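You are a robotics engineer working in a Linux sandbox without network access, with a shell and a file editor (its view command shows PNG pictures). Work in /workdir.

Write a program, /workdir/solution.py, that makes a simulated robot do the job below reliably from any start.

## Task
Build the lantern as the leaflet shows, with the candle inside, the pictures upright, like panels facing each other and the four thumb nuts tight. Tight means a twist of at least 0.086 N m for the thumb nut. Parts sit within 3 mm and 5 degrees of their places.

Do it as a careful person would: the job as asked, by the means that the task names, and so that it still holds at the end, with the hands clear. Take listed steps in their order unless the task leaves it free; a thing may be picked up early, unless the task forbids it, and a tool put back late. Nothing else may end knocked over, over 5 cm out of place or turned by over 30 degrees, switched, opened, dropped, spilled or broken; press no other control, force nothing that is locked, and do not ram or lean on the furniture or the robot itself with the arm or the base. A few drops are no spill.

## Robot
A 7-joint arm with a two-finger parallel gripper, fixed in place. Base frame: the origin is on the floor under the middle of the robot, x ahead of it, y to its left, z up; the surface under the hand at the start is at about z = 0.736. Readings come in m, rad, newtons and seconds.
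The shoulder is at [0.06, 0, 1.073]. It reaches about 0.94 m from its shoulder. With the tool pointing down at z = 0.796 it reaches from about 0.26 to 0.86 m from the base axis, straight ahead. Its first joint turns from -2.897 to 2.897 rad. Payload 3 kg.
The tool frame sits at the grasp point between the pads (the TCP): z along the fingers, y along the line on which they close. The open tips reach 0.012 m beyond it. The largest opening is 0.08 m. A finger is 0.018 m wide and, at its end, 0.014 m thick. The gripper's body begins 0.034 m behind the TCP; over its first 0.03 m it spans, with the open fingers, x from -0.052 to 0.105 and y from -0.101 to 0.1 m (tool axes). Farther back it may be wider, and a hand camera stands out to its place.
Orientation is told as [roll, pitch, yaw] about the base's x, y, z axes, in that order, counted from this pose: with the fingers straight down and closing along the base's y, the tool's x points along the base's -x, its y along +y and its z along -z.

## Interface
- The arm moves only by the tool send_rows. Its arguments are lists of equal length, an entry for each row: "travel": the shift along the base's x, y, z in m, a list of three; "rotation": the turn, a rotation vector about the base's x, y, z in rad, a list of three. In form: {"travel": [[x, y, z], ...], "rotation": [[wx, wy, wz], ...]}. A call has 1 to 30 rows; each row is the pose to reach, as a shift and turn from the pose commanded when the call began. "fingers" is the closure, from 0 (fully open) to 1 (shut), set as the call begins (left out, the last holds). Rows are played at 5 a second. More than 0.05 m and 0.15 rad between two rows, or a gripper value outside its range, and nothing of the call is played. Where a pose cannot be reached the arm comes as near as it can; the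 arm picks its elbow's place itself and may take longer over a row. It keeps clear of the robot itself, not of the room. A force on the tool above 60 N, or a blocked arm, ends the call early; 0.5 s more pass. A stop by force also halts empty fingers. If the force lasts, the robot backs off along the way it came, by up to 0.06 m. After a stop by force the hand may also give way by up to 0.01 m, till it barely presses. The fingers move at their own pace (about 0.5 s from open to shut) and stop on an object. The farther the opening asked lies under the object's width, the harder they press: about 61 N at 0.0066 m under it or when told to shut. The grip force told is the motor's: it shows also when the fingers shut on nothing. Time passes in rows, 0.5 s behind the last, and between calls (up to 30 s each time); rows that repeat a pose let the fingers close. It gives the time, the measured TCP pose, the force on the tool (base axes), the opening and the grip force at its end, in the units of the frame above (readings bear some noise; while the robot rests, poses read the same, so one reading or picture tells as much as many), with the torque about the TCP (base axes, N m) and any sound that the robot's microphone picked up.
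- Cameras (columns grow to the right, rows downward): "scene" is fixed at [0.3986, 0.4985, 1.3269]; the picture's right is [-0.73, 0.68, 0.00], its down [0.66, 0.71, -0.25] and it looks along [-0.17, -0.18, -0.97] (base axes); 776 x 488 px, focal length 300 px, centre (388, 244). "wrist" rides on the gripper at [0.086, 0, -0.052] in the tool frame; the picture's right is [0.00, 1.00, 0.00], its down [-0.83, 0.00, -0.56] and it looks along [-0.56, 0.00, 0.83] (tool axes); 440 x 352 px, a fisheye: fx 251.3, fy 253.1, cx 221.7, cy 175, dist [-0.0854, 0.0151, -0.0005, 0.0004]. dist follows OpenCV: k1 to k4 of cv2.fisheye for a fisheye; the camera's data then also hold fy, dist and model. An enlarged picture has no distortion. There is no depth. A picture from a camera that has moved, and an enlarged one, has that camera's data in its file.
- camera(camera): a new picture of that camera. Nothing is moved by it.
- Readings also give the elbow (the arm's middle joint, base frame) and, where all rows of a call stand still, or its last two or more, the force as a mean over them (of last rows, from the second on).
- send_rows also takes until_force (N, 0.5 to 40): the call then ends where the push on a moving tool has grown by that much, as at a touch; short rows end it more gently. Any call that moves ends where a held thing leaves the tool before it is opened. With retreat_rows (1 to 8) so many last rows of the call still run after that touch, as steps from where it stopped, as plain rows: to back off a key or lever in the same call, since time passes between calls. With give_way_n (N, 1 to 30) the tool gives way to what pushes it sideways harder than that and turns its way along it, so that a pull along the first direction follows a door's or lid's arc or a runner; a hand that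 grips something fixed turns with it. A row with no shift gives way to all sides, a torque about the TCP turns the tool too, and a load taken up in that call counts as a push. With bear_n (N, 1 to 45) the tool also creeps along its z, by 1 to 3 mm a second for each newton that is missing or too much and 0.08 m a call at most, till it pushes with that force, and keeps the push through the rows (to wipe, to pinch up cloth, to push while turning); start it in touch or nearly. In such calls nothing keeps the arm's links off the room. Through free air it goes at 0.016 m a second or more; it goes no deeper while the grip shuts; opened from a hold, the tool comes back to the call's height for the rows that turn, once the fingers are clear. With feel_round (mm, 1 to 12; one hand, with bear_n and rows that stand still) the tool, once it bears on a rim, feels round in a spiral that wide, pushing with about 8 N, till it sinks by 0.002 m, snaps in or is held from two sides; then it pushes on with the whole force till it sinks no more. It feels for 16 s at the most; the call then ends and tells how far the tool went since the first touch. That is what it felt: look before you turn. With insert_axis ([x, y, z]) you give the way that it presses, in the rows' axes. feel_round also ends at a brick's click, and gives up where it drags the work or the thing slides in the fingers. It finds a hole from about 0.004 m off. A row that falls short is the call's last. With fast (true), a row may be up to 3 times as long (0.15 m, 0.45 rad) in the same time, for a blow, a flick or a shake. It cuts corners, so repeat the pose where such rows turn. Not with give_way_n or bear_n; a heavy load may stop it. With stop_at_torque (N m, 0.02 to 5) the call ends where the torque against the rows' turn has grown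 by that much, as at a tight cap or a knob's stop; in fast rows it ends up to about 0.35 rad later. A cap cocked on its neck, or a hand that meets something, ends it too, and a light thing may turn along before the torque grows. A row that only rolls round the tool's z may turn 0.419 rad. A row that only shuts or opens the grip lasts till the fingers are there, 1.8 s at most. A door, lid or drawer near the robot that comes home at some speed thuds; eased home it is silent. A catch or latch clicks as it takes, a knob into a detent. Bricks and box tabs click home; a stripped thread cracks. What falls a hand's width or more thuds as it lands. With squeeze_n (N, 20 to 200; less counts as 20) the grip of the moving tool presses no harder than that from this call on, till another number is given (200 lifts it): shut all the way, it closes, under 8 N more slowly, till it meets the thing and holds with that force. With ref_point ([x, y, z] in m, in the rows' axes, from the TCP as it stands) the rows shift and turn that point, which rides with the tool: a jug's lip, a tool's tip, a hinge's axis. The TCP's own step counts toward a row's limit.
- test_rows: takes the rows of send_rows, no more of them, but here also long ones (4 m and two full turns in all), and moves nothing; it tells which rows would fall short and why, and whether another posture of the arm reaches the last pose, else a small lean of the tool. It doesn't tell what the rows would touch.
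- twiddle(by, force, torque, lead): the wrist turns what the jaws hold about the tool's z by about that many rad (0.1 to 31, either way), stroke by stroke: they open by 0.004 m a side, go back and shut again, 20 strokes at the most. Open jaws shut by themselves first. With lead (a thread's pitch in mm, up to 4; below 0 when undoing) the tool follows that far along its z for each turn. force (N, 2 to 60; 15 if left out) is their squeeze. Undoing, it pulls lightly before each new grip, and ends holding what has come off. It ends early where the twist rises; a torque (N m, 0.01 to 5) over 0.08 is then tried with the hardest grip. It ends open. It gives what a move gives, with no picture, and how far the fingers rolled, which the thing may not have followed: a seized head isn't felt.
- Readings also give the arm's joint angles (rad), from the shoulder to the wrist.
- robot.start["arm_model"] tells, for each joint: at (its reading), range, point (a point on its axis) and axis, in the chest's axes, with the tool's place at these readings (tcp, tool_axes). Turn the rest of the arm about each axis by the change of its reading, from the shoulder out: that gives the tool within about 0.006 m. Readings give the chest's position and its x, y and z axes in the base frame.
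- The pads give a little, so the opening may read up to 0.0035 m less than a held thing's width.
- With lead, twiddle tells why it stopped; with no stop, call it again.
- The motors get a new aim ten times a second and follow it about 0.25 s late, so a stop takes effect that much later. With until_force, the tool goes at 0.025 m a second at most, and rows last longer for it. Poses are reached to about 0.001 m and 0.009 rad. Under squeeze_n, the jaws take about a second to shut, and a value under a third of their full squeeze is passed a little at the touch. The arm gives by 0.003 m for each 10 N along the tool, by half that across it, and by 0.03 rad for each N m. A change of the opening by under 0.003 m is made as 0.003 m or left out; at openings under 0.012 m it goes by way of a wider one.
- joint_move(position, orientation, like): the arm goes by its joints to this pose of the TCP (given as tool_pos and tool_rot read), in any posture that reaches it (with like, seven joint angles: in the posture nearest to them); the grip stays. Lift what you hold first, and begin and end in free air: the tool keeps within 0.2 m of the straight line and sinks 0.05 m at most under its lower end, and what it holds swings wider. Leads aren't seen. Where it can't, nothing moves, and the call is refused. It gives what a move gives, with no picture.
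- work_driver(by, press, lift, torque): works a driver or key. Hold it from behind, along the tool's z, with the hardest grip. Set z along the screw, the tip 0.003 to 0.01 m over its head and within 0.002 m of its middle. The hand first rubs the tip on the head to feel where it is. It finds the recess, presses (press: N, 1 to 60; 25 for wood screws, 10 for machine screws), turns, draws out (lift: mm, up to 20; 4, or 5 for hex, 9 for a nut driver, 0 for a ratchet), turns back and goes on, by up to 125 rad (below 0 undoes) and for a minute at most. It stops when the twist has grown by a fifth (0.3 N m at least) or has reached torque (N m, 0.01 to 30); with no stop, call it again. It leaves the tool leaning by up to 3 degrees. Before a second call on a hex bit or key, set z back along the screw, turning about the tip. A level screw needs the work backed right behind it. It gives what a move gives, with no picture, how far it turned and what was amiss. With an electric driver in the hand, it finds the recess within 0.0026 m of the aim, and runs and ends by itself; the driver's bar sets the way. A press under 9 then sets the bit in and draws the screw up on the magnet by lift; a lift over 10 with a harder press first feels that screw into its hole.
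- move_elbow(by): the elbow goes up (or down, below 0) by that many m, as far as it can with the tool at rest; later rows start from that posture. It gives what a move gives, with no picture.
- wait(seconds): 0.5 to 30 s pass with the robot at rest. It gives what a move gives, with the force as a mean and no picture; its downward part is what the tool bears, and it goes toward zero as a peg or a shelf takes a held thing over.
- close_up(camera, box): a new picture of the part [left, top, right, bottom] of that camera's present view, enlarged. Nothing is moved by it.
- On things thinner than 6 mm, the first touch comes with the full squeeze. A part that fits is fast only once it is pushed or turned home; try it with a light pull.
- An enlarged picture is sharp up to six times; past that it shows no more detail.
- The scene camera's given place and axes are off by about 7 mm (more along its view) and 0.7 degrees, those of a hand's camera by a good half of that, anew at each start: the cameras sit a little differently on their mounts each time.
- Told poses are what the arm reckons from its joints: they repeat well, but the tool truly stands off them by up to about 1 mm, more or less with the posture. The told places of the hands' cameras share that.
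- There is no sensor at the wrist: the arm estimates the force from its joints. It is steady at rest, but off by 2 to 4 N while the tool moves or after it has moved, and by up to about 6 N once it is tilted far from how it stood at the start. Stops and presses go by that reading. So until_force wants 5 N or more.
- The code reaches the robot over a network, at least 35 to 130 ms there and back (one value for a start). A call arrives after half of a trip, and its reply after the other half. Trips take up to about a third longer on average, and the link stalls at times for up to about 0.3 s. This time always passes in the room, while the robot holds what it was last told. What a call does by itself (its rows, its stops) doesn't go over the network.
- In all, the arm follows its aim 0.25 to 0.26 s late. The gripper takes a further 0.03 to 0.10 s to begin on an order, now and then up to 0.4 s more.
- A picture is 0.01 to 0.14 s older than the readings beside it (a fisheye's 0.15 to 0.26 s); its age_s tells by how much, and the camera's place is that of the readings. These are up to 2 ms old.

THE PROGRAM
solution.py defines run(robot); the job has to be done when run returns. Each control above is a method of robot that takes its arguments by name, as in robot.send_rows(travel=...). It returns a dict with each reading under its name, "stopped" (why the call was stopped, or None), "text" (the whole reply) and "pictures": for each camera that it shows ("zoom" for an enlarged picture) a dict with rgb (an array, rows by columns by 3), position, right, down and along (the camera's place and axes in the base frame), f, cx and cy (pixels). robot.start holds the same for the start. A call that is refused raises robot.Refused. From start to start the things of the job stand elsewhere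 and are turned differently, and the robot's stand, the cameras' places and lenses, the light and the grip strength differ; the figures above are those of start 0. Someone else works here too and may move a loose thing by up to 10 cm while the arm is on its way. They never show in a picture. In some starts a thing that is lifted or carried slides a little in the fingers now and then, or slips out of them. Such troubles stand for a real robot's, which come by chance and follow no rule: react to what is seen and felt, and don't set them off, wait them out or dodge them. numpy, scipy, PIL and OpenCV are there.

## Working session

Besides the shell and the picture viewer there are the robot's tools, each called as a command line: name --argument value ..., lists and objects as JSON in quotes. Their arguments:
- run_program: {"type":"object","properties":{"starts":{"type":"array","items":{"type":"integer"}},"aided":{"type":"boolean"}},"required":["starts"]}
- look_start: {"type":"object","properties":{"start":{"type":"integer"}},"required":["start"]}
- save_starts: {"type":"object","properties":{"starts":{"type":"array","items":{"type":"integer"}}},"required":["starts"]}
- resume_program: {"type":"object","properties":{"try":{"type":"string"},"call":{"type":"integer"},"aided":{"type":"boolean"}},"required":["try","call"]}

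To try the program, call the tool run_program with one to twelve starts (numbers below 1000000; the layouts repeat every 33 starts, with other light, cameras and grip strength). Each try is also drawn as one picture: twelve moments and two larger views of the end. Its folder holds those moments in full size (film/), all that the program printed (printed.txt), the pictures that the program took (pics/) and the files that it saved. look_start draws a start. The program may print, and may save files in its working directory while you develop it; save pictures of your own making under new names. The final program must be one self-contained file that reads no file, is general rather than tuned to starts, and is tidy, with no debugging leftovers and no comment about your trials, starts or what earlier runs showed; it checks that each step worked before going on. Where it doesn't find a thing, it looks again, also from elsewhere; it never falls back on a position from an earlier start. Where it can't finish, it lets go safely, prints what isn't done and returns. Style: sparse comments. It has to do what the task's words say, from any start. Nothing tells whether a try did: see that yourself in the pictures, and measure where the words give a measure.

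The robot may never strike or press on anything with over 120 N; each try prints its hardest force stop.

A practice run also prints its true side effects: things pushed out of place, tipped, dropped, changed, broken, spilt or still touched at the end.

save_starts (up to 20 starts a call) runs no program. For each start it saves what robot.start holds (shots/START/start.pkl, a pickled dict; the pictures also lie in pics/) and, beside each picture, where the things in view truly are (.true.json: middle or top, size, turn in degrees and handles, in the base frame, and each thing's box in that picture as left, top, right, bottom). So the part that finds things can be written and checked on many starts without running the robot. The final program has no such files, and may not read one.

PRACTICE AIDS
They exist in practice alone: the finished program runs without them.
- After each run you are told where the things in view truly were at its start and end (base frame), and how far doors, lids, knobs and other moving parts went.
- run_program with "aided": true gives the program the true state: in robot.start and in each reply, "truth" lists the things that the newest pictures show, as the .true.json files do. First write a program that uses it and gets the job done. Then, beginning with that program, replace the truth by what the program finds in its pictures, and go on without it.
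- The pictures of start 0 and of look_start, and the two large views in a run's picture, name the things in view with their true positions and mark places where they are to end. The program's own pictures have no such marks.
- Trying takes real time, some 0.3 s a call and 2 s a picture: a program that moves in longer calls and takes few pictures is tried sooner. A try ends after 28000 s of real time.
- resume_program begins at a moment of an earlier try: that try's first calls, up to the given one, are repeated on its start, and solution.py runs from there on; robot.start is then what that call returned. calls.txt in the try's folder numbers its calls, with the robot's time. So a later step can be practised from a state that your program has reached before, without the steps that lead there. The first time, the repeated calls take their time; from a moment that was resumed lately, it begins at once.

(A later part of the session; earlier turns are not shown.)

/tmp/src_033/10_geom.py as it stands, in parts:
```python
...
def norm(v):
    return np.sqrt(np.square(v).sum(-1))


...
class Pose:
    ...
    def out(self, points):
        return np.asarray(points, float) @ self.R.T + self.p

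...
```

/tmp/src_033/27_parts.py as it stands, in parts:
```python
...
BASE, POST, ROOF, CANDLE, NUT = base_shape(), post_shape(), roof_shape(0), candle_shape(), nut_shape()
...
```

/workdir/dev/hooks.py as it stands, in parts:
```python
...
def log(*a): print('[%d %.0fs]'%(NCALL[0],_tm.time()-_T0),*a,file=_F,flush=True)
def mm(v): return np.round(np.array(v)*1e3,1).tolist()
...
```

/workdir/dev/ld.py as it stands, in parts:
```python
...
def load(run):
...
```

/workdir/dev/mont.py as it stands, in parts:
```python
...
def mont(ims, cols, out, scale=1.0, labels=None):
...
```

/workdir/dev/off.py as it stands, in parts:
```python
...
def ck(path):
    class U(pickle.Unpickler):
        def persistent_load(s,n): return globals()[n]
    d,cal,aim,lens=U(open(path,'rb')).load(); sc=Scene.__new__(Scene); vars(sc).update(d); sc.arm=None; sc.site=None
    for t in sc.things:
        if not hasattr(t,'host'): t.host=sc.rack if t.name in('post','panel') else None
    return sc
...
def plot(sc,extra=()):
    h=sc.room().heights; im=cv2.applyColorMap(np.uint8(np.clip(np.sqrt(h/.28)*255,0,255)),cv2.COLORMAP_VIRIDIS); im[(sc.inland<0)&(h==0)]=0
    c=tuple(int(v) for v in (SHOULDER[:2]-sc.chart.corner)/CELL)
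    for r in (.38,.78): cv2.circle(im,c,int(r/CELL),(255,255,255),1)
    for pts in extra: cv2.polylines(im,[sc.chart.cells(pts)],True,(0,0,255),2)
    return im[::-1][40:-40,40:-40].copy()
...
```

```bash
cd /workdir && cat dev/hooks.py dev/e0.py dev/sf.py dev/off.py dev/ld.py dev/lg.sh dev/ed.py; ls; ls runs 2>/dev/null | tail -15
```

```text
import pickle as _pk, time as _tm, traceback as _tb, sys as _sys
np.set_printoptions(suppress=True,linewidth=200,precision=4)
TRUTH=[[]]; LOG=[]; FITS=[]; TAG=['']; _F=open('log.txt','w'); _T0=_tm.time(); NCALL=[0]; EXTRA={}
SHAPES=dict(BASE=BASE,POST=POST,ROOF=ROOF,CANDLE=CANDLE,NUT=NUT,PANEL=PANEL,RACK=RACK,FULL_RACK=FULL_RACK)
SHAPES.update({k:v for k,v in list(globals().items()) if isinstance(v,Shape)})
def log(*a): print('[%d %.0fs]'%(NCALL[0],_tm.time()-_T0),*a,file=_F,flush=True)
def mm(v): return np.round(np.array(v)*1e3,1).tolist()
def tru(T,n): return [x for x in T if n in x['name']]
_shoot=Arm.shoot
def _sh(self,box):
    v=_shoot(self,box); v.n=len(LOG)
    LOG.append(dict(jpg=cv2.imencode('.jpg',v.rgb,[cv2.IMWRITE_JPEG_QUALITY,97,cv2.IMWRITE_JPEG_SAMPLING_FACTOR,cv2.IMWRITE_JPEG_SAMPLING_FACTOR_444])[1],f=v.f,cx=v.centre[0]+.5,cy=v.centre[1]+.5,position=v.told.p,right=v.told.R[:,0],down=v.told.R[:,1],along=v.told.R[:,2],opening=v.opening,tag=TAG[0],call=NCALL[0],box=list(box)))
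    EXTRA['cal']=(self.correction.p,self.correction.R)
    return v
Arm.shoot=_sh
def _nm(s): return next((k for k,v in SHAPES.items() if v is s),None)
_fit=fit
def fit(shape,pose,views,free,others=(),pivot=(0,0,0),**k):
    r=_fit(shape,pose,views,free,others,pivot,**k); who=_sys._getframe(1).f_code.co_name
    if len(views)<8 and not who.startswith('<') and who!='find_rack':
        FITS.append(dict(shape=_nm(shape),start=(pose.p,pose.R),pose=(r[0].p,r[0].R),share=r[1],views=[v.n for v in views],hand=norm(views[0].tool.p)==0,who=who,free=free,pivot=pivot,k=k,others=[(_nm(s),p.p,p.R) for s,p in others]))
        log('  fit#%d'%(len(FITS)-1),who,_nm(shape),'%.2f'%r[1],mm(r[0].out(pivot)-pose.out(pivot)),mm(turn_of(r[0].R@pose.R.T)))
    return r
class _Spy:
    def __init__(s,r):
        s._r=r; s.start=dict(r.start)
        if 'wrist' not in s.start.get('pictures',{}): s.start['pictures']={'wrist':_pk.load(open('/workdir/shots/0/start.pkl','rb'))['pictures']['wrist']}
    def __getattr__(s,n):
        f=getattr(s._r,n)
        if n in('start','Refused'): return f
        def g(**k):
            NCALL[0]+=1; r=f(**k)
            if r.get('truth'): TRUTH[0]=r['truth']; EXTRA.setdefault('truths',[]).append((NCALL[0],r['truth']))
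            if 'tool_pos' in r:
                o={a:(round(b,3) if isinstance(b,float) else b) for a,b in k.items() if a not in('travel','rotation')}
                if (r['stopped'] and 'as much as was asked' not in r['stopped']) or n!='send_rows' or 'squeeze_n' in o or 'bear_n' in o: log('   ',n,o,'stop:',(r['stopped'] or '')[:(50 if 'until_force' in k else 250)],'F',r['contact_force'],'T',r['ft_torque'],'w',r['grip_width'],r['text'].split(']]')[-1][:400].replace('\n',' ') if not r['stopped'] and n!='twiddle' else '')
                for key in r:
                    if key not in('stopped','text','time','tool_pos','tool_rot','contact_force','mean force','ft_torque','grip_width','finger_force','joint angles','elbow','truth','pictures','chest position','chest axes','strokes') and not key.startswith(('joints allow','stopped')): log('    KEY',key,r[key])
                if abs(r['joint angles'][2])>1.0: log('    q',r['joint angles'])
                EXTRA.setdefault('texts',[]).append((NCALL[0],r['text']))
            return r
        return g
def _trace(cls,name,show=None):
    if not hasattr(cls,name): return
    f=getattr(cls,name)
    def g(self,*a,**k):
        if not show: log(name,*[x.name for x in a if isinstance(x,Thing)])
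        try: r=f(self,*a,**k)
        except Trouble as e:
            if not hasattr(e,'seen'): log('TROUBLE',name,e); e.seen=1
            raise
        if show: show(self,r,*a,**k)
        return r
    setattr(cls,name,g)
for _c in (Builder,Hand,Scene):
    for _n,_v in list(vars(_c).items()):
        if callable(_v) and _n not in('shapes','room','add','travel','plan','sense_grip','measure_base','__init__','load','free_spots','move','match','taken','sightings','let_go','withdraw','take_one','gaps','plan_standing','plan_move','lift','occupant','measure_stud','insert','plan_lying','later_room','stands','shadows','look_at_base','steps','check','centre_on','follow_lantern','measure','loose','measure_grooves','target','slide_in','release','free_hand','move_one','survey','run_down','tighten','beside_base','match_any_turn','looks_like_nut','candidates','base_grips','start_thread','inspect'): _trace(_c,_n)
def _s(self,r,goal,point=(0,0,0),tolerance=1):
    if tolerance<.0007: log('    ALIGNED tool-axes',mm((self.tool.out(point)-goal.out(point))@goal.R),mm(turn_of(self.tool.R@goal.R.T)@goal.R)); self._g=(goal,point)
_trace(Arm,'align',_s)
def _m(self,r,z,*g,**k): log('    LOWER short %.1f at %.1f'%(r*1e3,(self.tool.p[2]-z)*1e3),self.reply['contact_force'])
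_trace(Arm,'lower',_m)
def _f(self,r,*g,**k):
    if hasattr(self,'_g'): goal,points=self._g; log('    WIGGLED',g,mm((self.tool.out(points)-goal.out(points))@goal.R))
_trace(Arm,'wiggle',_f)
def _sg(self,r,*a):
    t=self.held; T=tru(TRUTH[0],t.name)
    if not T: return
    x=min(T,key=lambda x:norm(t.middle-x['centre']))
    log('    GRIP',t.name,'mid',mm(self.grip.out(t.shape.middle)),'true-est',mm((x['centre']-t.middle)@self.arm.tool.R))
_trace(Hand,'sense_grip',_sg)
_trace(Builder,'centre_on',lambda s,r,*a: log('    GAP',mm(r)))
_trace(Scene,'sightings',lambda s,r,t,rest,per,z: log('    sight',t.name,'tilt %.1f dz %.3f'%(rest.tilt,z-s.z),[round(float(x[1]),2) for x in r]))
_trace(Scene,'inspect',lambda s,r,t,g: log('    inspect',t.name,mm(g.out(t.shape.middle)),'%.2f'%r[1],'err',mm(min([norm(r[0].out(t.shape.middle)-x['centre']) for x in tru(TRUTH[0],t.name)],default=0))))
def _mt(s,r,t,*a):
    if _sys._getframe(2).f_code.co_name in('look_again','__init__'): log('    match',t.name,'%.2f'%r[1],mm(r[0].out(t.shape.middle)-t.middle))
_trace(Scene,'match',_mt)
def _dump(sc):
    d=dict(vars(sc)); d.pop('arm'); d.pop('views',0)
    class P(_pk.Pickler):
        def persistent_id(s,o): return _nm(o) if isinstance(o,Shape) else o.__name__ if any(o is c for c in (Thing,Pose,Chart)) else None
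    with open('ck%d.pkl'%NCALL[0],'wb') as f: P(f).dump((d,sc.arm.correction,sc.arm.aim,{k:v for k,v in sc.arm.lens.items() if k!='rgb'}))
def restore(robot,run,call):
    class U(_pk.Unpickler):
        def persistent_load(s,n): return globals()[n]
    d,cal,aim,lens=U(open('/workdir/runs/%s/ck%d.pkl'%(run,call),'rb')).load()
    a=Arm(robot); a.correction,a.aim,a.lens=cal,aim,lens; sc=Scene.__new__(Scene); vars(sc).update(d); sc.arm=a; NCALL[0]=call
    return Builder(a,sc)
def _ck(cls,name):
    f=getattr(cls,name)
    def g(self,*a,**k):
        _dump(self.scene); r=f(self,*a,**k); _dump(self.scene); return r
    setattr(cls,name,g)
for _n in('install','screw_on','bring_base','retighten'): _ck(Builder,_n)
def _p(self,r,thing,*a,**k):
    log('  plan',thing.name,None if not r else 'tilt %.2f/%.2f clear %.3f/%.3f'%(np.pi-(thing.pose@r[0]).tilt,np.pi-(r[1]@r[0]).tilt,*[self.scene.room(thing).clearance(t@r[0],WIDTH[thing.shape]+.01) for t in(thing.pose,r[1])]))
_trace(Hand,'plan',_p)
_si=Scene.__init__
def _init(self,arm):
    _si(self,arm); T=arm.robot.start.get('truth')
    log('scene z %.4f'%self.z,'nuts',len(self.nuts),'cal',mm(arm.correction.p),mm(turn_of(arm.correction.R)))
    EXTRA['scene']=dict(z=self.z,middle=self.middle,facing=self.facing,fixed=self.fixed,inland=np.float32(self.inland),things=[(t.name,_nm(t.shape),t.pose.p,t.pose.R) for t in self.things])
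    if T: log('errors',[(t.name,round(float(1e3*min([norm(t.middle-x['centre']) for x in tru(T,t.name)],default=0)),1))[1] for t in self.things])
Scene.__init__=_init
_run=run
def main(robot): _run(robot)
def run(robot):
    try: main(_Spy(robot))
    except Exception as e: log(_tb.format_exc()); print('EXC',repr(e))
    finally: _pk.dump(dict(views=LOG,fits=FITS,truth=robot.start.get('truth'),**EXTRA),open('log.pkl','wb'))
"""sf.py RUN ids... [RUN ids...]: draws logged fits (vN = plain view N, sN = start pose of fit N, eN with edges) into v/a.png"""
from viz import *
ims=[];lab=[]
for a in sys.argv[1:]:
    if 'start' in a: L,V=load(a); continue
    if a[0]=='v': ims.append(bgr(V[int(a[1:])],1.4)); lab.append(a+' c%d'%V[int(a[1:])].meta['call']); continue
    f=L['fits'][int(a.strip('se'))]
    for n in f['views']:
        v=V[n].in_hand() if f['hand'] else V[n]
        ims.append(draw(v,[(globals()[f['shape']] if f['shape'] else pads_shape(.016),Pose(*f['start' if 's' in a else 'pose']))],float(os.environ.get('G',1.4)),'e' in a,others=[(globals()[s],Pose(p,R)) for s,p,R in f['others']])); lab.append('#%s v%d %.2f'%(a,n,f['share']))
mont(ims,min(int(os.environ.get('C',4)),len(ims)),'/workdir/v/a.png',float(os.environ.get('Z',1 if len(ims)<=4 else .9)),lab)
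from viz import *
SHAPES={k:v for k,v in list(globals().items()) if isinstance(v,Shape)}
def _nm(s): return next((k for k,v in SHAPES.items() if v is s),None)
def ck(path):
    class U(pickle.Unpickler):
        def persistent_load(s,n): return globals()[n]
    d,cal,aim,lens=U(open(path,'rb')).load(); sc=Scene.__new__(Scene); vars(sc).update(d); sc.arm=None; sc.site=None
    for t in sc.things:
        if not hasattr(t,'host'): t.host=sc.rack if t.name in('post','panel') else None
    return sc
def dump(sc,path):
    d=dict(vars(sc)); d.pop('arm'); d.pop('views',0)
    class P(pickle.Pickler):
        def persistent_id(s,o): return _nm(o) if isinstance(o,Shape) else o.__name__ if any(o is c for c in (Thing,Pose,Chart)) else None
    with open(path,'wb') as f: P(f).dump((d,None,None,None))
def plot(sc,extra=()):
    h=sc.room().heights; im=cv2.applyColorMap(np.uint8(np.clip(np.sqrt(h/.28)*255,0,255)),cv2.COLORMAP_VIRIDIS); im[(sc.inland<0)&(h==0)]=0
    c=tuple(int(v) for v in (SHOULDER[:2]-sc.chart.corner)/CELL)
    for r in (.38,.78): cv2.circle(im,c,int(r/CELL),(255,255,255),1)
    for pts in extra: cv2.polylines(im,[sc.chart.cells(pts)],True,(0,0,255),2)
    return im[::-1][40:-40,40:-40].copy()
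if __name__=='__main__':
    for s in S:
        L,V,T,K,pts=get(s); setcal(V,Pose())
        class A:
            tool=Pose()
            def shut(s,n):pass
            def look(s,*a): return V[-1]
        Scene.find_rack=lambda s:(K,V[3:5]); Scene.survey=lambda s:V[5:-1]
        sc=Scene(A()); dump(sc,f'/workdir/scenes/{s}.pkl'); print(s,len(sc.nuts))
import sys,glob,pickle,time,os
sys.path.insert(0,'/workdir/dev')
from mont import mont
for _f in sorted(glob.glob('/workdir/src/*.py')): exec(compile(open(_f).read(),_f,'exec'))
np.set_printoptions(suppress=True,linewidth=160,precision=4)
def load(run):
    L=pickle.load(open((run if run.startswith('/') else f'/workdir/runs/{run}')+'/log.pkl','rb'))
    class Lazy:
        def __init__(s): s.c={}
        def __len__(s): return len(L['views'])
        def __getitem__(s,i):
            if isinstance(i,slice): return [s[j] for j in range(len(s))[i]]
            i=range(len(s))[i]
            if i not in s.c:
                p=dict(L['views'][i])
                if 'jpg' in p: p['rgb']=cv2.imdecode(p['jpg'],1)
                v=View(p,Pose(*L['cal']) if 'cal' in L else Pose()); v.tag=p['tag']; v.opening=p['opening']; v.meta=p; s.c[i]=v
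            return s.c[i]
    return L,Lazy()
def tru(T,n): return [x for x in T if n in x['name']]
def bgr(v,g=1.0): return cv2.convertScaleAbs(v.rgb[...,::-1].copy(),alpha=g)
def mm(v): return np.round(np.array(v)*1e3,1).tolist()
#!/bin/sh
# lg.sh RUN from to : compact log between calls
awk -v a=${2:-0} -v b=${3:-99999} '{c=substr($1,2)+0; if(c>=a&&c<=b)print}' /workdir/runs/$1/log.txt | grep -v -E " q \[|match [a-z]+ 0.[6-9]|move_one|\] survey|squeeze_n|KEY (fingers|stops so|out of reach)" | sed -E 's/ [0-9]+s\] +/] /; s/, / /g; s/-0.0 /0 /g; s/0\.0([] ])/0\1/g' | sed -E "s/ T \[[^]]*\]//; s/the twist at the wrist//; s/.insert_axis.: \[0 0 -1\]//" | awk '/sense_grip/{n++; if(n%3==2)next}1' | cut -c1-${W:-150}
def _p(path): 
    import glob
    return path if '/' in path else glob.glob('/workdir/src/%s*'%path)[0]
def sub(path,a,b):
    path=_p(path); s=open(path).read(); assert s.count(a)==1,(path,a,s.count(a)); open(path,'w').write(s.replace(a,b))
def cut(path,a,b,new):
    path=_p(path); s=open(path).read(); i=s.index(a); j=s.index(b,i) if b else len(s); open(path,'w').write(s[:i]+new+s[j:])
__pycache__
dev
pics
runs
scenes
shots
solution.py
src
start0
v
030_start32
031_start19
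032_start19
033_start0
033_start1
033_start13
033_start16
033_start18
033_start20
033_start23
033_start24
033_start25
033_start3
033_start31
033_start9
```

```bash
cd /workdir && dev/lg.sh 033_start1 670 735 | head -70; dev/lg.sh 033_start18 620 650 | head -40
```

```text
[670] LOWER short 0.1 at -0.1 [0.8 0.4 -1.0]
[674] fit#129 sense_grip NUT 0.77 [0.5 0 -0.7] [0 0 -0]
[674] fit#131 sense_grip NUT 0.84 [0 0 0] [0 0 -0]
[674] GRIP nut mid [-0.6 0 6.1] true-est [0.5 0 0.1]
[674] set_down
[675] INJECT nut 9 26 [461.1 327.2 796.4]
[679] TROUBLE set_down the arm was stopped on its way
[679] recover
[682] look_again
[708] match nut 0.03 [7.0 3.3 0]
[708] find
[708] sight nut tilt 1.6 dz 0.000 [0.36]
[708] sight nut tilt 0 dz 0.000 [0.38 0.4]
[708] sight nut tilt 1.6 dz 0.008 []
[708] sight nut tilt 0 dz 0.008 [0.41]
[708] sight nut tilt 1.6 dz 0.153 []
[708] sight nut tilt 0 dz 0.153 []
[708] sight nut tilt 1.6 dz 0.033 []
[708] sight nut tilt 0 dz 0.033 []
[716] fit#132 match NUT 0.35 [1.6 -2.2 -1.3] [0 0 0]
[716] inspect nut [643.8 357.6 758.8] 0.35 err 172.6
[723] fit#133 match NUT 0.41 [-0.1 5.4 -3.6] [0 0 0]
[723] inspect nut [449.8 319.8 758.8] 0.41 err 1.1
[730] fit#134 match NUT 0.32 [-0.5 -0.5 -2.1] [0 0 146.7]
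[730] fit#135 match NUT 0.27 [0 5.0 -2.9] [0 0 -22.0]
[730] fit#136 match NUT 0.31 [2.0 5.1 -3.1] [0 0 133.0]
[730] fit#137 match NUT 0.35 [-0.5 -0.1 -0] [0 0 -132.6]
[730] fit#138 match NUT 0.32 [5.2 5.3 -1.1] [0 0 69.3]
[730] fit#139 match NUT 0.29 [-0.1 3.3 2.8] [0 0 -135.9]
[730] fit#140 match NUT 0.26 [1.5 1.2 -4.2] [0 0 241.4]
[730] fit#141 match NUT 0.28 [2.0 3.5 -1.0] [0 0 148.8]
[730] fit#142 match NUT 0.27 [-2.2 3.5 -0] [0 0 -23.4]
[730] fit#143 match NUT 0.26 [-0.4 5.1 -3.9] [0 0 -9.9]
[730] inspect nut [454.7 322.3 755.6] 0.35 err 0.8
[623] fit#111 sense_grip NUT 0.73 [1.1 0.4 -1.3] [0 0 0]
[623] fit#113 sense_grip NUT 0.85 [-0.1 0 0] [0 0 -0]
[623] GRIP nut mid [-1.1 -0.1 5.5] true-est [1.2 -0.2 0]
[623] set_down
[624] send_rows {} stop: stopped in row 4: the held thing left the tool; the commanded pose is now the measured one F [-0.8 0 -1.2] w 0 
[624] TROUBLE set_down the arm was stopped on its way
[624] recover
[627] look_again
[639] move_elbow {'by': 0.2} stop:  F [-1.6 -0.4 -1.9] w 0.0099 
```

```bash
cd /workdir && dev/lg.sh 033_start18 650 700 | grep -v "fit#" | head -30; dev/lg.sh 033_start18 650 680 | grep "fit#" | sort -k5 | tail -3; cd dev; cat viz.py; timeout 200 python3 sf.py 033_start1 137 e137; python3 - <<'E'
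import pickle
for r,c in (('033_start1',700),('033_start18',650)):
    L=pickle.load(open('/workdir/runs/%s/log.pkl'%r,'rb'))
    T=[t for n,t in L['truths'] if n>c][0]
    print([x for x in T if 'nut' in x['name']])
E
```

```text
[655] match nut 0.04 [-0.4 8.6 0]
[655] find
[655] sight nut tilt 1.6 dz 0.000 [0.39 0.35 0.34]
[655] sight nut tilt 0 dz 0.000 [0.43 0.47]
[655] sight nut tilt 1.6 dz 0.008 []
[655] sight nut tilt 0 dz 0.008 []
[655] sight nut tilt 1.6 dz 0.153 []
[655] sight nut tilt 0 dz 0.153 []
[655] sight nut tilt 1.6 dz 0.033 []
[655] sight nut tilt 0 dz 0.033 []
[663] inspect nut [249.0 367.3 747.6] 0.37 err 2.2
[670] inspect nut [252.4 367.0 744.4] 0.34 err 2.0
[677] inspect nut [78.5 801.8 744.4] 0.23 err 458.5
[670] fit#115 match NUT 0.34 [0.3 1.3 1.4] [0 0 33.9]
[670] fit#121 match NUT 0.34 [1.4 -3.1 2.4] [0 0 -134.5]
[663] fit#114 match NUT 0.37 [-0.4 0.1 -0.9] [0 0 0]
from ld import *
def draw(v,items,g=1.4,edges=False,others=()):
    im=bgr(v,g)
    if edges:
        c,r=np.rint(v.edges[0]).astype(int).T; im[r,c]=(255,160,0)
    for sh,po in items:
        t=Trace(sh,po,v,others)
        if not len(t.points): continue
        t.place(po,freedoms(x=1),np.zeros(3)); d=t.misses()[1]
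        for u,e in zip(t.pixels,d): cv2.circle(im,tuple(np.rint(u*16).astype(int)),16,(0,255,0) if e<1.5 else (255,0,255),-1,cv2.LINE_AA,4)
    return im
def setcal(V,c):
    for v in V: v.eye=v.told@c
S=[0,1,3,5,9,13,16,20,21,25,26,30]
def P(t): return upright(t['centre'][:2]+[t['foot_top_z'][0]],np.radians(t['yaw']))
def get(s):
    L,V=load(f'010_start{s}'); p,R,pts=pickle.load(open(f'/workdir/runs/010_start{s}/cal.pkl','rb')); setcal(V,Pose(p,R)); T=L['truth']
    red=tru(T,'red')[0]; z=tru(T,'base')[0]['foot_top_z'][0]
    K=upright(red['centre'][:2]+[z],np.radians(red['yaw']))@Pose([-.035,.0687,0])
    return L,V,T,K,pts
[{'name': 'thumb nut', 'centre': [0.449, 0.325, 0.756], 'size': [0.018, 0.018, 0.024], 'yaw': -171.0, 'tilt': 131, 'foot_top_z': [0.741, 0.772]}, {'name': 'thumb nut', 'centre': [0.766, 0.221, 0.912], 'size': [0.018, 0.018, 0.024], 'yaw': -28.0, 'tilt': 0, 'foot_top_z': [0.9, 0.924]}, {'name': 'thumb nut', 'centre': [0.7, 0.301, 0.912], 'size': [0.018, 0.018, 0.024], 'yaw': 167.0, 'tilt': 0, 'foot_top_z': [0.9, 0.924]}, {'name': 'thumb nut', 'centre': [0.561, 0.181, 0.756], 'size': [0.018, 0.018, 0.024], 'yaw': 10.0, 'tilt': 88, 'foot_top_z': [0.743, 0.768]}]
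[{'name': 'thumb nut', 'centre': [0.25, 0.366, 0.746], 'size': [0.018, 0.018, 0.024], 'yaw': 8.0, 'tilt': 130, 'foot_top_z': [0.729, 0.763]}, {'name': 'thumb nut', 'centre': [0.729, 0.376, 0.745], 'size': [0.018, 0.018, 0.024], 'yaw': -6.0, 'tilt': 88, 'foot_top_z': [0.733, 0.758]}, {'name': 'thumb nut', 'centre': [0.52, 0.514, 0.901], 'size': [0.018, 0.018, 0.024], 'yaw': -138.0, 'tilt': 0, 'foot_top_z': [0.889, 0.913]}, {'name': 'thumb nut', 'centre': [0.427, 0.561, 0.901], 'size': [0.018, 0.018, 0.024], 'yaw': -127.0, 'tilt': 0, 'foot_top_z': [0.889, 0.913]}]
```

View /workdir/v/a.png

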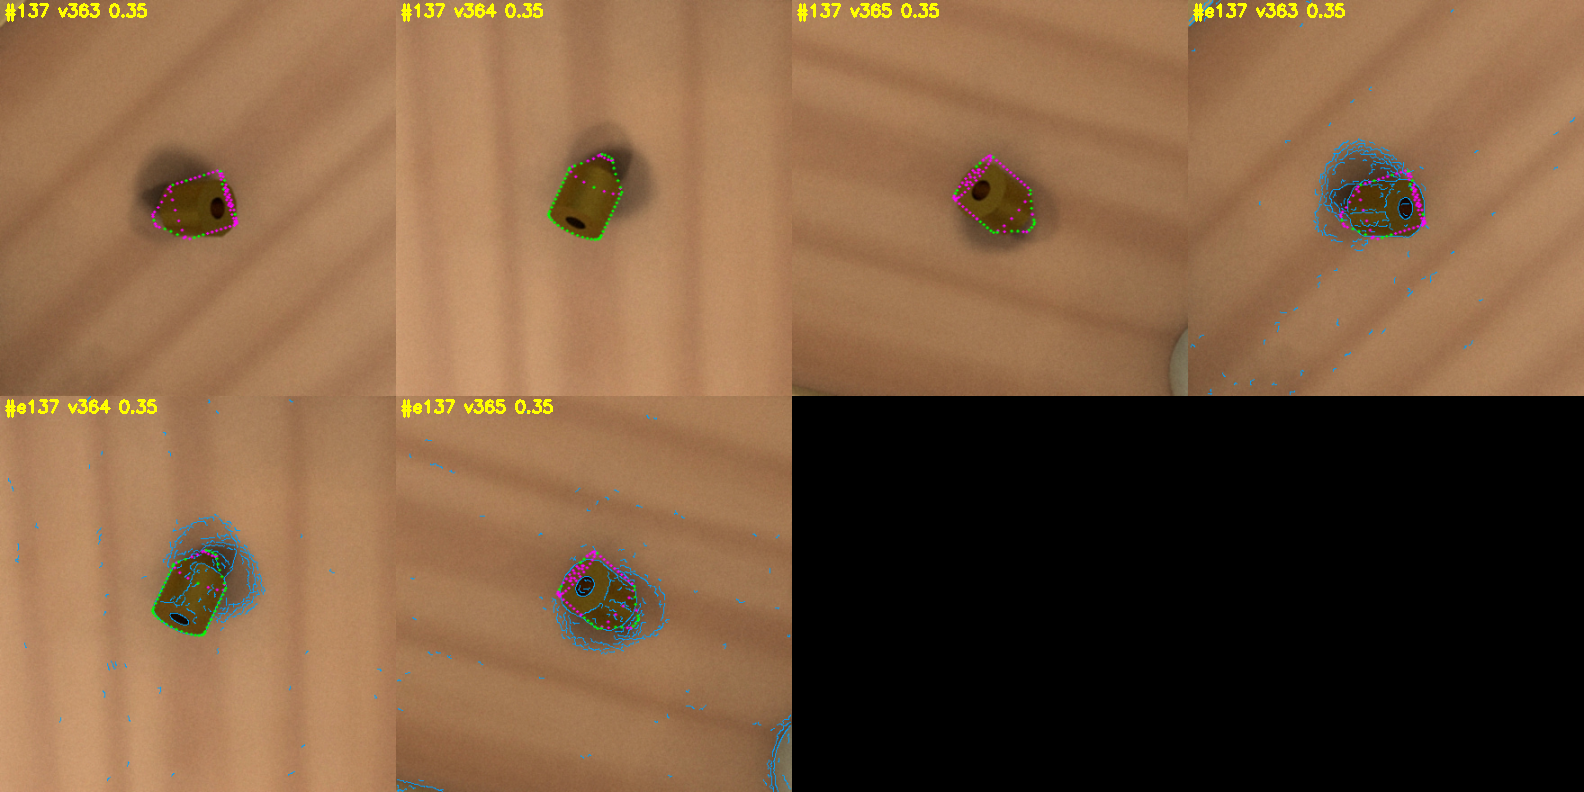

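```bash
cd /workdir && W=220 dev/lg.sh 033_start20 120 165 | head -50; W=200 dev/lg.sh 033_start9 655 760 | grep -v "match " | head -70
```

```text
[120] LOWER short 2.0 at 1.7 [-0.4 1.1 0.8]
[122] plan nut None
[122] plan nut tilt 0.19/0.19 clear 0.008/0.014
[122] take nut
[126] fit#29 take NUT 0.70 [0.3 -0.3 0] [0 0 -5.0]
[130] LOWER short 0 at -0.1 [0.6 0.7 -1.0]
[134] fit#30 sense_grip NUT 0.80 [0.3 0 -0.7] [0 0 0]
[134] fit#32 sense_grip NUT 0.82 [0 0 0] [0 0 -0]
[134] GRIP nut mid [-0.6 0 6.3] true-est [0.3 1.2 0.3]
[134] set_down
[136] fit#33 sense_grip NUT 0.37 [1.4 0 -0.1] [0 0 -0]
[136] fit#35 sense_grip NUT 0.79 [-0.1 0 0.1] [0 0 -0]
[136] GRIP nut mid [-0.9 0 7.9] true-est [0 -0.1 0.5]
[139] LOWER short 0.8 at 0.8 [0 -0.2 1.7]
[141] plan base tilt 0.05/0.05 clear 0.034/0.034
[141] take base
[145] fit#36 take BASE 0.86 [0.2 0.1 0] [0 0 -0.8]
[149] LOWER short 0.1 at 0.1 [0.1 0 0.5]
[153] fit#37 sense_grip BASE 0.91 [0.2 -0.3 -0.5] [-9.4 -3.2 -0.3]
[153] fit#39 sense_grip BASE 0.90 [0 0 0.1] [-0.1 0.1 -0.2]
[153] GRIP base mid [0.3 73.0 67.3] true-est [1.0 -0.3 1.1]
[153] set_down
[154] send_rows {} stop: stopped in row 13: the force on the tool passed its limit at 60 N (the readings are from after the stop); the commanded pose is now the measured one F [0.1 0.2 0.8] w 0 
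[154] TROUBLE set_down the arm was stopped on its way
[154] recover
[156] look_again
[657] find
[657] sight nut tilt 1.6 dz 0.000 [0.67]
[657] bring_base
[657] make_room
[657] plan lantern tilt 0.00/0.00 clear 0.034/0.034
[657] take lantern
[661] fit#137 take LANTERN 0.79 [-0.8 0.5 0] [0 0 0.4]
[667] LOWER short -0.5 at -0.2 [-0.2 -0.5 1.4]
[670] send_rows {} stop: stopped in row 5: the held thing left the tool; the commanded pose is now the measured one F [-0.9 -0.5 0.6] w 0 
[670] TROUBLE bring_base the arm was stopped on its way
[670] recover
[673] look_again
[699] bring_base
[699] make_room
[699] plan lantern tilt 0.10/0.10 clear 0.034/0.034
[699] take lantern
[702] fit#138 take LANTERN 0.71 [0.2 0.3 0] [0 0 -0.2]
[710] LOWER short 0 at -0.2 [-0.9 -1.3 0.9]
[713] send_rows {} stop: stopped in row 5: the held thing left the tool; the commanded pose is now the measured one F [-0.4 -0.8 1.3] w 0 
[713] TROUBLE bring_base the arm was stopped on its way
[713] recover
[716] look_again
[742] bring_base
[742] make_room
[742] plan lantern tilt 0.00/0.00 clear 0.034/0.034
[742] take lantern
[745] fit#139 take LANTERN 0.59 [-0.9 -0.3 0] [0 0 -0.2]
[749] LOWER short 0 at -0.1 [0.5 0.4 0.7]
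[753] fit#140 sense_grip LANTERN 0.66 [0.1 -0.5 1.2] [20.2 -9.4 -1.6]
[753] fit#142 sense_grip LANTERN 0.66 [0 0.1 0] [1.9 0 0.4]
[753] GRIP lantern mid [-0.7 -1.7 87.2] true-est [-0.6 0.3 13.9]
[753] set_down
[755] fit#143 sense_grip LANTERN 0.68 [0 -0.2 0.3] [17.4 -1.0 -3.2]
[755] fit#145 sense_grip LANTERN 0.68 [0 0.2 0] [3.0 0 0.7]
[755] GRIP lantern mid [-0.8 -3.5 87.5] true-est [-0.3 0.1 14.7]
[760] LOWER short 1.9 at 3.7 [0.3 -1.0 -15.1]
```

```bash
cd /workdir && python3 - <<'E'
import pickle
L=pickle.load(open('/workdir/runs/033_start20/log.pkl','rb'))
for n,t in L['texts']:
    if 150<=n<=156: print(n,t[:700].replace('\n',' | '))
for n,T in L['truths']:
    if 149<=n<=160: print(n,[(x['centre'],x['yaw'],x['tilt']) for x in T if 'base' in x['name']])
E
sed -n 150,158p runs/033_start20/calls.txt | cut -c1-300; cat dev/drops.py; for r in 026 027 028 029 030; do ls -d runs/${r}_* | wc -l; done
```

```text
150 time: 304.8 | tool_pos: [0.3884, -0.6649, 0.8922] | tool_rot: [0.021, 0.004, -2.505] | contact_force: [1.5, -1.0, 1.0] | mean force: [1.12, -0.83, 1.02] | ft_torque: [0.55, 0.33, 0.08] | grip_width: 0.0059 | finger_force: 64.7 | joint angles: [-1.0, 0.794, -0.154, 1.358, 0.141, 0.979, 1.319] | elbow: [0.2021, -0.245, 1.2358] | joints allow a turn about the tool's z of: [0.873, -5.411] | chest position: [-0.0001, -0.0, 1.0729] | chest axes: [[1.0, 0.0, 0.0], [0.0, 1.0, 0.0001], [0.0, -0.0001, 1.0]]
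152 time: 307.9 | tool_pos: [0.3884, -0.6647, 0.9158] | tool_rot: [0.048, 0.0, -2.505] | contact_force: [0.4, -0.3, -12.5] | mean force: [0.26, -0.48, -11.78] | ft_torque: [0.74, 0.53, -0.19] | grip_width: 0.0059 | finger_force: 64.7 | joint angles: [-0.993, 0.745, -0.162, 1.386, 0.143, 0.974, 1.318] | elbow: [0.199, -0.2369, 1.2501] | joints allow a turn about the tool's z of: [0.873, -5.411] | chest position: [0.0001, -0.0002, 1.0729] | chest axes: [[1.0, 0.0, -0.0002], [0.0, 1.0, 0.0003], [0.0002, -0.0003, 1.0]]
154 time: 312.1 | tool_pos: [0.2227, -0.6137, 0.9197] | tool_rot: [0.014, 0.004, -2.403] | contact_force: [0.1, 0.2, 0.8] | mean force: [-0.7, 1.72, -4.05] | ft_torque: [0.04, -0.01, 0.02] | grip_width: 0.0 | finger_force: 0.0 | joint angles: [-1.141, 0.436, -0.185, 1.885, 0.122, 0.819, 1.011] | elbow: [0.1321, -0.1949, 1.3249] | joints allow a turn about the tool's z of: [1.571, -5.236] | chest position: [-0.0001, -0.0, 1.0729] | chest axes: [[1.0, 0.0, 0.0], [0.0, 1.0, 0.0001], [0.0, -0.0001, 1.0]] | stops so far: 1, the hardest at 60 N | stopped in row 13: the force on the tool passed its limit at 60 N (the readings are from after the stop); the commanded pose is now the measured one
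156 time: 314.6 | tool_pos: [0.2223, -0.6132, 0.9398] | tool_rot: [0.014, 0.005, -2.403] | contact_force: [-0.9, 0.2, 0.1] | mean force: [-0.72, 0.35, 0.25] | ft_torque: [-0.23, -0.17, -0.03] | grip_width: 0.0 | finger_force: 0.1 | joint angles: [-1.134, 0.405, -0.194, 1.876, 0.113, 0.859, 1.016] | elbow: [0.1299, -0.1868, 1.3309] | joints allow a turn about the tool's z of: [1.571, -5.236] | chest position: [-0.0001, 0.0001, 1.0729] | chest axes: [[1.0, 0.0, 0.0], [0.0, 1.0, 0.0], [0.0, 0.0, 1.0]] | stops so far: 1, the hardest at 60 N
149 [([0.433, -0.723, 0.825], -98.0, 0)]
150 [([0.433, -0.723, 0.825], -99.0, 0)]
151 [([0.433, -0.723, 0.825], -99.0, 0)]
152 [([0.434, -0.725, 0.851], -99.0, 2)]
153 [([0.434, -0.725, 0.851], -99.0, 2)]
154 [([0.271, -0.662, 0.825], -93.0, 0)]
155 [([0.271, -0.662, 0.825], -93.0, 0)]
156 [([0.271, -0.662, 0.825], -93.0, 0)]
157 [([0.271, -0.662, 0.825], -93.0, 0)]
158 [([0.271, -0.662, 0.825], -93.0, 0)]
159 [([0.271, -0.662, 0.825], -93.0, 0)]
160 [([0.271, -0.662, 0.825], -93.0, 0)]
150 304.8 s send_rows
151 304.9 s close_up
152 307.9 s send_rows
153 308.0 s close_up
154 312.1 s send_rows
155 312.2 s close_up
156 314.6 s send_rows
157 317.2 s send_rows
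158 322.6 s send_rows
import pickle,sys,glob,re,numpy as np
for r in sys.argv[1:]:
  for d in sorted(glob.glob(f'runs/{r}_start*')):
    L=pickle.load(open(d+'/log.pkl','rb')); T=dict(L.get('truths',[]))
    for c,t in L.get('texts',[]):
        if 'left the tool' in t or 'shut on nothing' in t or 'thud' in t:
            pos=re.search(r'tool_pos: (.*)',t).group(1)
            a=T.get(c-1,[]); b=T[min([k for k in T if k>=c+20] or [max(T)])]
            p=np.array(eval(pos))
            def key(x): return (x['name'],tuple(np.round(x['centre'],2)))
            moved=[x for x in b if not any(x['name']==y['name'] and np.abs(np.subtract(x['centre'],y['centre'])).max()<.0025 for y in a)]
            prev=[tt for cc,tt in L['texts'] if cc<c][-1]; pp=np.array(eval(re.search(r'tool_pos: (.*)',prev).group(1)))
            held=min(a,key=lambda x:np.linalg.norm((np.array(x['centre'])-pp)*[1,1,.2]))
            print(d[5:],c,held['name'],held['centre'],'tool moved',np.round(p-pp,3).tolist(),'thud' in t,'->',[(x['centre'],x.get('size')) for x in moved if x['name']==held['name']])
3
3
3
12
12
```

```bash
cd /workdir && timeout 500 python3 - <<'E'
import pickle,sys,glob,re,os,numpy as np
for r in ('029','030','033'):
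  for d in sorted(glob.glob(f'runs/{r}_start*')):
    if not os.path.exists(d+'/log.pkl'): continue
    L=pickle.load(open(d+'/log.pkl','rb')); T=dict(L.get('truths',[])); out=[]
    for c,t in L.get('texts',[]):
        if 'left the tool' in t or 'passed its limit' in t:
            p=np.array(eval(re.search(r'tool_pos: (.*)',t).group(1)))
            a=T.get(c-1,[])
            prev=[tt for cc,tt in L['texts'] if cc<c][-1]; pp=np.array(eval(re.search(r'tool_pos: (.*)',prev).group(1)))
            held=min(a,key=lambda x:np.linalg.norm((np.array(x['centre'])-pp)*[1,1,.2]))
            # time since grip
            tg=[tt for cc,tt in L['texts'] if cc<c and float(re.search(r'finger_force: (.*)',tt).group(1))<3][-1]
            dt=float(re.search(r'time: (.*)',t).group(1))-float(re.search(r'time: (.*)',tg).group(1))
            p0=np.array(eval(re.search(r'tool_pos: (.*)',tg).group(1)))
            out.append('%d %s dt%.0f h%.0f z%.0f'%(c,held['name'].split()[-1],dt,1e3*np.linalg.norm((p-p0)[:2]),1e3*(p-p0)[2]))
    print(d[5:],out)
E
```

```text
029_start10 []
029_start11 []
029_start12 []
029_start14 []
029_start15 ['1030 nut dt7 h89 z50', '1201 nut dt7 h118 z49']
029_start17 []
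029_start2 []
029_start21 []
029_start4 []
029_start6 []
029_start7 []
029_start8 []
030_start12 []
030_start18 ['440 nut dt3 h27 z24']
030_start19 ['373 roof dt4 h1 z134', '742 post dt44 h50 z7']
030_start22 ['302 panel dt3 h0 z100', '374 panel dt3 h0 z100', '452 roof dt5 h76 z177', '753 nut dt6 h0 z121']
030_start23 ['160 post dt4 h0 z97', '653 nut dt7 h12 z181']
030_start24 []
030_start27 ['128 post dt3 h0 z87', '749 nut dt6 h9 z95']
030_start28 []
030_start29 []
030_start30 []
030_start31 []
030_start32 []
033_start0 []
033_start1 []
033_start13 []
033_start16 []
033_start18 ['576 nut dt6 h1 z132', '624 nut dt6 h0 z137']
033_start20 ['154 base dt9 h174 z27']
033_start23 ['339 panel dt4 h1 z96']
033_start24 ['806 nut dt6 h1 z163']
033_start25 []
033_start31 []
033_start9 ['670 roof dt3 h0 z26', '713 roof dt3 h1 z26']
```

```bash
cd /workdir && ls runs/033_start13/ck* runs/033_start20/ck* runs/033_start0/ck* runs/033_start3/ck* | tr '\n' ' '; ls runs/033_start13 runs/033_start13/film | tr '\n' ' '; cd dev; cat > t29.py <<'E'
from off import *
import re
ims=[]
for r in ('033_start13','033_start20','033_start0'):
    c=max(int(re.search(r'ck(\d+)',p).group(1)) for p in glob.glob(f'/workdir/runs/{r}/ck*'))
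    sc=ck(f'/workdir/runs/{r}/ck{c}.pkl'); t=[t for t in sc.things if not t.standing and t.shape is not NUT] or [sc.candle]
    print(r,c,[(x.name,mm(x.middle),x.pose.tilt) for x in t],sc.z)
    ims.append(cv2.resize(plot(sc,[x.corners for x in t]),(520,520)))
mont(ims,3,'/workdir/v/a.png',1,['13','20','0'])
E
timeout 200 python3 t29.py
```

```text
runs/033_start0/ck107.pkl runs/033_start0/ck135.pkl runs/033_start0/ck163.pkl runs/033_start0/ck192.pkl runs/033_start0/ck220.pkl runs/033_start0/ck40.pkl runs/033_start0/ck64.pkl runs/033_start13/ck150.pkl runs/033_start13/ck173.pkl runs/033_start13/ck199.pkl runs/033_start13/ck225.pkl runs/033_start13/ck268.pkl runs/033_start13/ck298.pkl runs/033_start13/ck326.pkl runs/033_start13/ck354.pkl runs/033_start13/ck382.pkl runs/033_start13/ck40.pkl runs/033_start13/ck410.pkl runs/033_start13/ck438.pkl runs/033_start20/ck182.pkl runs/033_start20/ck214.pkl runs/033_start20/ck251.pkl runs/033_start20/ck288.pkl runs/033_start20/ck315.pkl runs/033_start20/ck358.pkl runs/033_start20/ck386.pkl runs/033_start20/ck40.pkl runs/033_start20/ck414.pkl runs/033_start20/ck442.pkl runs/033_start20/ck470.pkl runs/033_start3/ck107.pkl runs/033_start3/ck40.pkl runs/033_start3/ck61.pkl runs/033_start13: calls.txt ck150.pkl ck173.pkl ck199.pkl ck225.pkl ck268.pkl ck298.pkl ck326.pkl ck354.pkl ck382.pkl ck40.pkl ck410.pkl ck438.pkl film film.png log.pkl log.txt pics printed.txt solution.py  runs/033_start13/film: 00_0s.png 01_31s.png 02_61s.png 03_115s.png 04_154s.png 05_193s.png 06_232s.png 07_290s.png 08_367s.png 09_461s.png 10_573s.png 11_696s.png 033_start13 438 [('post', [329.3, 591.2, 767.0], np.float64(1.5707963267948966))] 0.748990367171342
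033_start20 470 [('post', [370.7, -592.6, 754.5], np.float64(1.5707963267948966))] 0.7444530437415785
033_start0 220 [('candle', [533.4, 493.8, 792.8], np.float64(0.0))] 0.7358318253216988
```

View /workdir/v/a.png

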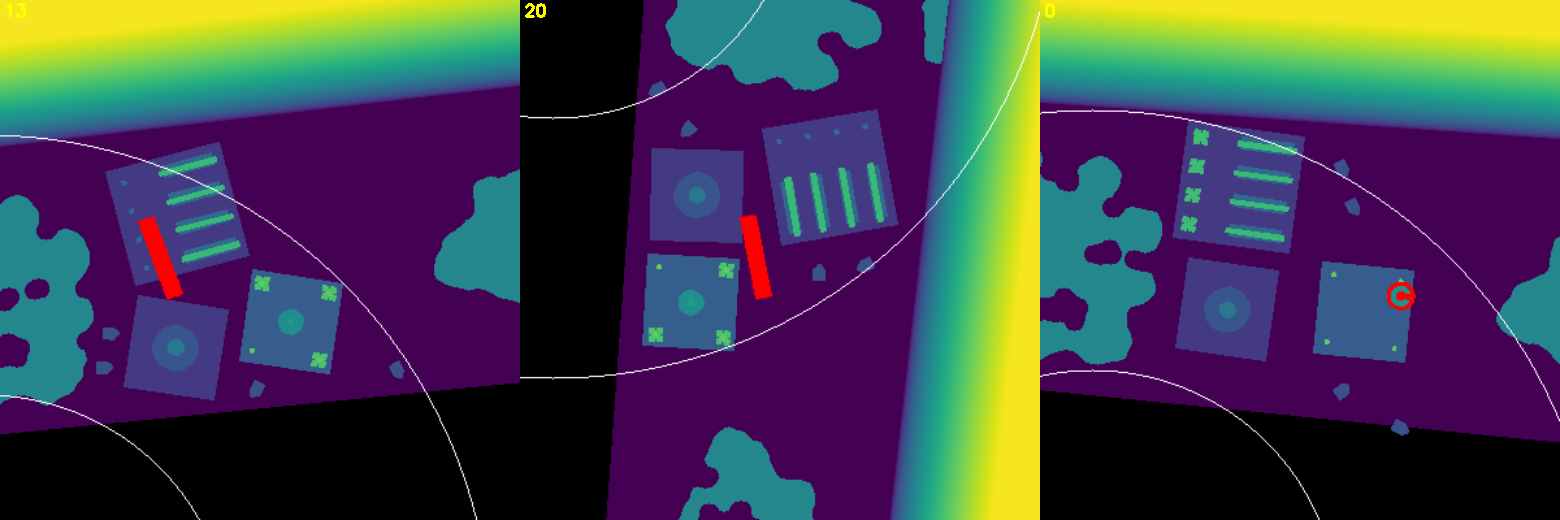

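```bash
cd /workdir && cat /sys/fs/cgroup/memory.events /sys/fs/cgroup/memory.max /sys/fs/cgroup/memory.peak 2>/dev/null; dmesg 2>/dev/null | tail -5; free -m; df -h /tmp /workdir | cat; du -sh runs /tmp 2>/dev/null; cat runs/033_start3/printed.txt; tail -3 runs/033_start3/log.txt; cat dev/t11.py
```

```text
               total        used        free      shared  buff/cache   available
Mem:            3984         353        2121          13        1761        3631
Swap:              0           0           0
Filesystem      Size  Used Avail Use% Mounted on
/dev/vda        252G   11G   72G  13% /
/dev/vda        252G   11G   72G  13% /
8.5G	runs
2.2M	/tmp
[107 333s]     match nut 0.49 [0.0, -0.0, 0.0]
[107 333s]     match nut 0.61 [-0.1, -0.1, 0.0]
[107 333s] bring_base
"""dry run of the planner on saved scenes. N:k = perturbed start; DROP=n: n random drops of the last nut"""
from off import *
import re
def builder(sc,out):
    class A:
        aim=tool_pose(sc.middle+UP*.35,bearing(sc.middle)); opening=.03
        def glide(s,*g,**k):
            s.top=max(p.p[2] for p in g); s.short=max(norm(within_reach(p).p-p.p) for p in g); s.aim=g[-1]
            if s.short>.003: out.append('SHORT%.0f'%(s.short*1e3))
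        def raise_elbow(s):pass
    a=A(); b=Builder(a,sc); h=b.hand
    def clr(t,tool): return sc.room(t).clearance(tool,WIDTH[t.shape]+.012)*1e3
    def take(t,g):
        a.opening=WIDTH[t.shape]+SLACK; h.travel((t.pose@g).raised(.04)); a.aim=t.pose@g; a.opening=WIDTH[t.shape]
        out.append('%s(%.0f°,%.0f'%(t.name[:3] if t.shape is not NUT or t.standing else 'n%d'%sc.nuts.index(t),np.degrees(np.pi-a.aim.tilt),clr(t,a.aim))); h.held,h.grip,t.host=t,g.inv(),None
    def sd(goal):
        t=h.held; h.travel((goal@h.grip.inv()).raised(.02)); tool=goal@h.grip.inv()
        out.append('>%.0f°,%.0f h%.0f d%.0f %s)'%(np.degrees(np.pi-tool.tilt),clr(t,tool),(a.top-tool.p[2])*1e3,norm(goal.p-t.pose.p)*1e3,'up' if goal.tilt<.5 else 'LIE'))
        sc.move(t,goal); h.held=None; a.aim=tool.raised(.04)
    def install(things,slots):
        if b.occupant(things,slots[0],.002): return
        s=sc.base.pose.inv()@h.take_one([t for t in things if t.host is not sc.base],[sc.base.pose@q for q in slots],GATES[things[0].shape][0]+.016); t=h.held; tool=sc.base.pose@s@h.grip.inv(); h.travel(tool.raised(GATES[t.shape][0]+.014))
        out.append('>%.0f°,%.0f)'%(np.degrees(np.pi-tool.tilt),clr(t,tool)))
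        if t.shape is NUT:
            w=[strain(sc.room(t),tool_pose(tool.p,middle_yaw(tool.p)+y),.028,.004) for y in np.linspace(-HALF_ROLL,HALF_ROLL,9)]
            if max(w)>3: out.append('SWEEP%s'%np.round(w,1))
        t.pose,t.host=sc.base.pose@s,sc.base; h.held=None; a.aim=tool.raised(.04)
    h.take=take; h.set_down=sd; h.sense_grip=lambda:0; b.measure_base=lambda *a:0; b.install=install; b.retighten=lambda n:0
    b.screw_on=lambda rod: install(sc.nuts,[upright(rod+UP*(ROOF_TOP+THREAD),y) for y in TURNS])
    return b
def attempt(b,act,args,out):
    for b.hand.doubts in range(5):
        try:
            if b.hand.doubts: b.bring_base()
            act(*args); return True
        except Trouble as e: out.append('TROUBLE%d %s;'%(b.hand.doubts,str(e)[9:22]))
    out.append('STUCK')
def brief(out):
    if not os.environ.get('FULL'): return 'moves %d'%sum('(' in o for o in out)+' early '+''.join(o[:2] for o in out[:out.index('|') if '|' in out else 99] if '(' in o)+' tight %d '%sum(bool(re.search(r'°,[02]\b',o)) for o in out)+' '.join(o for o in out if o[0] in 'ST')
    return re.sub(r'(pos|pan|roo|nut)\([026]°,(2|4|8|14|22|34)>[06]°,(8|14|22|34)\) ?','',' '.join(out).replace(' >','>'))
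def dry(sc,name):
    out=[]; b=builder(sc,out); im=None; olds=[sc.base.pose.out(SQUARE*.07)]
    for nm,act,args in b.steps():
        last=[n for n in sc.nuts if not n.host]
        if len(last)==1 and os.environ.get('DROP'): return drops(sc,b,last[0],act,args,out,name)
        if not attempt(b,act,args,out): break
        if nm=='base': im=plot(sc,olds)
        if act==b.make_room: out.append('|')
    return brief(out),im if im is not None else plot(sc)
def drops(sc,b,n,act,args,out,name):
    rng=np.random.default_rng([int(name),int(os.environ.get('SEED',0))]); keep=[(t,t.pose,t.host) for t in sc.things]; room=sc.room(n); im=plot(sc); res=''; o=n.middle
    solid=Room(sc.chart,sc.z,sc.fixed*(sc.fixed!=np.float32(CLUTTER_HEIGHT)),sc.shapes(n)).heights; gaps=room.gaps
    while len(res)<int(os.environ['DROP']):
        for t,p,h in keep: t.pose,t.host=p,h
        sc.site=None
        u=np.clip(rng.uniform(-.6,1.4),0,1); c=o+u*(sc.base.pose.p-o)+rng.normal(0,.06,3); loc=sc.base.pose.into(c); roof=np.abs(loc[:2]).max()<.064; c[2]=sc.z+ROOF_TOP*roof
        p=upright(c,rng.uniform(0,7))@on_its_side(NUT); k=p.out(NUT.corners)
        if sc.chart.read(solid,k).max()>(ROOF_TOP+.004)*roof or sc.chart.read(sc.inland,c)<0 or (not roof and sc.chart.read(gaps,c)<.002) or norm((c-SHOULDER)[:2])>.87: continue
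        n.pose=p; del out[:]; ok=attempt(b,act,args,out); r='X' if not ok else 'L' if any('lan' in x for x in out) else 'd' if any('TROU' in x for x in out) else '.'; res+=r
        if r!='.' and os.environ.get('FULL'): print('  ',r,c.round(3),brief(out))
        q=sc.chart.cells(c); cv2.circle(im,(int(q[0]-40),int(sc.chart.size-1-q[1]-40)),4,{'X':(0,0,255),'L':(0,165,255),'d':(255,0,255),'.':(255,255,255)}[r],-1)
    return res,im
def scene(s):
    n,_,k=str(s).partition(':'); sc=ck(f'/workdir/scenes/{n}.pkl')
    if k:
        rng=np.random.default_rng([int(n),int(k)]); t=([sc.candle]*3+sc.nuts+[sc.base,sc.roof])[rng.integers(9)]; gaps=sc.room(t).gaps
        for _ in range(300):
            p=t.pose.turned(UP*rng.uniform(-1,1)).shifted(rng.uniform(.04,.1)*heading(rng.uniform(0,7))); c=p.out(np.vstack([t.shape.points,t.shape.corners]))
            if sc.chart.read(np.minimum(gaps,sc.inland),c).min()>.012 and norm((p.p-SHOULDER)[:2])<.865: t.pose=p; break
    return sc
def job(s):
    t=time.time(); o,im=dry(scene(s),s); print(s,round(time.time()-t),o,flush=True); return im
if __name__=='__main__':
    import multiprocessing as mp
    cv2.setNumThreads(0); names=sys.argv[1:] or S
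    mont(mp.Pool(2).map(job,names,1),4,'/workdir/v/a.png',.9,names)
```

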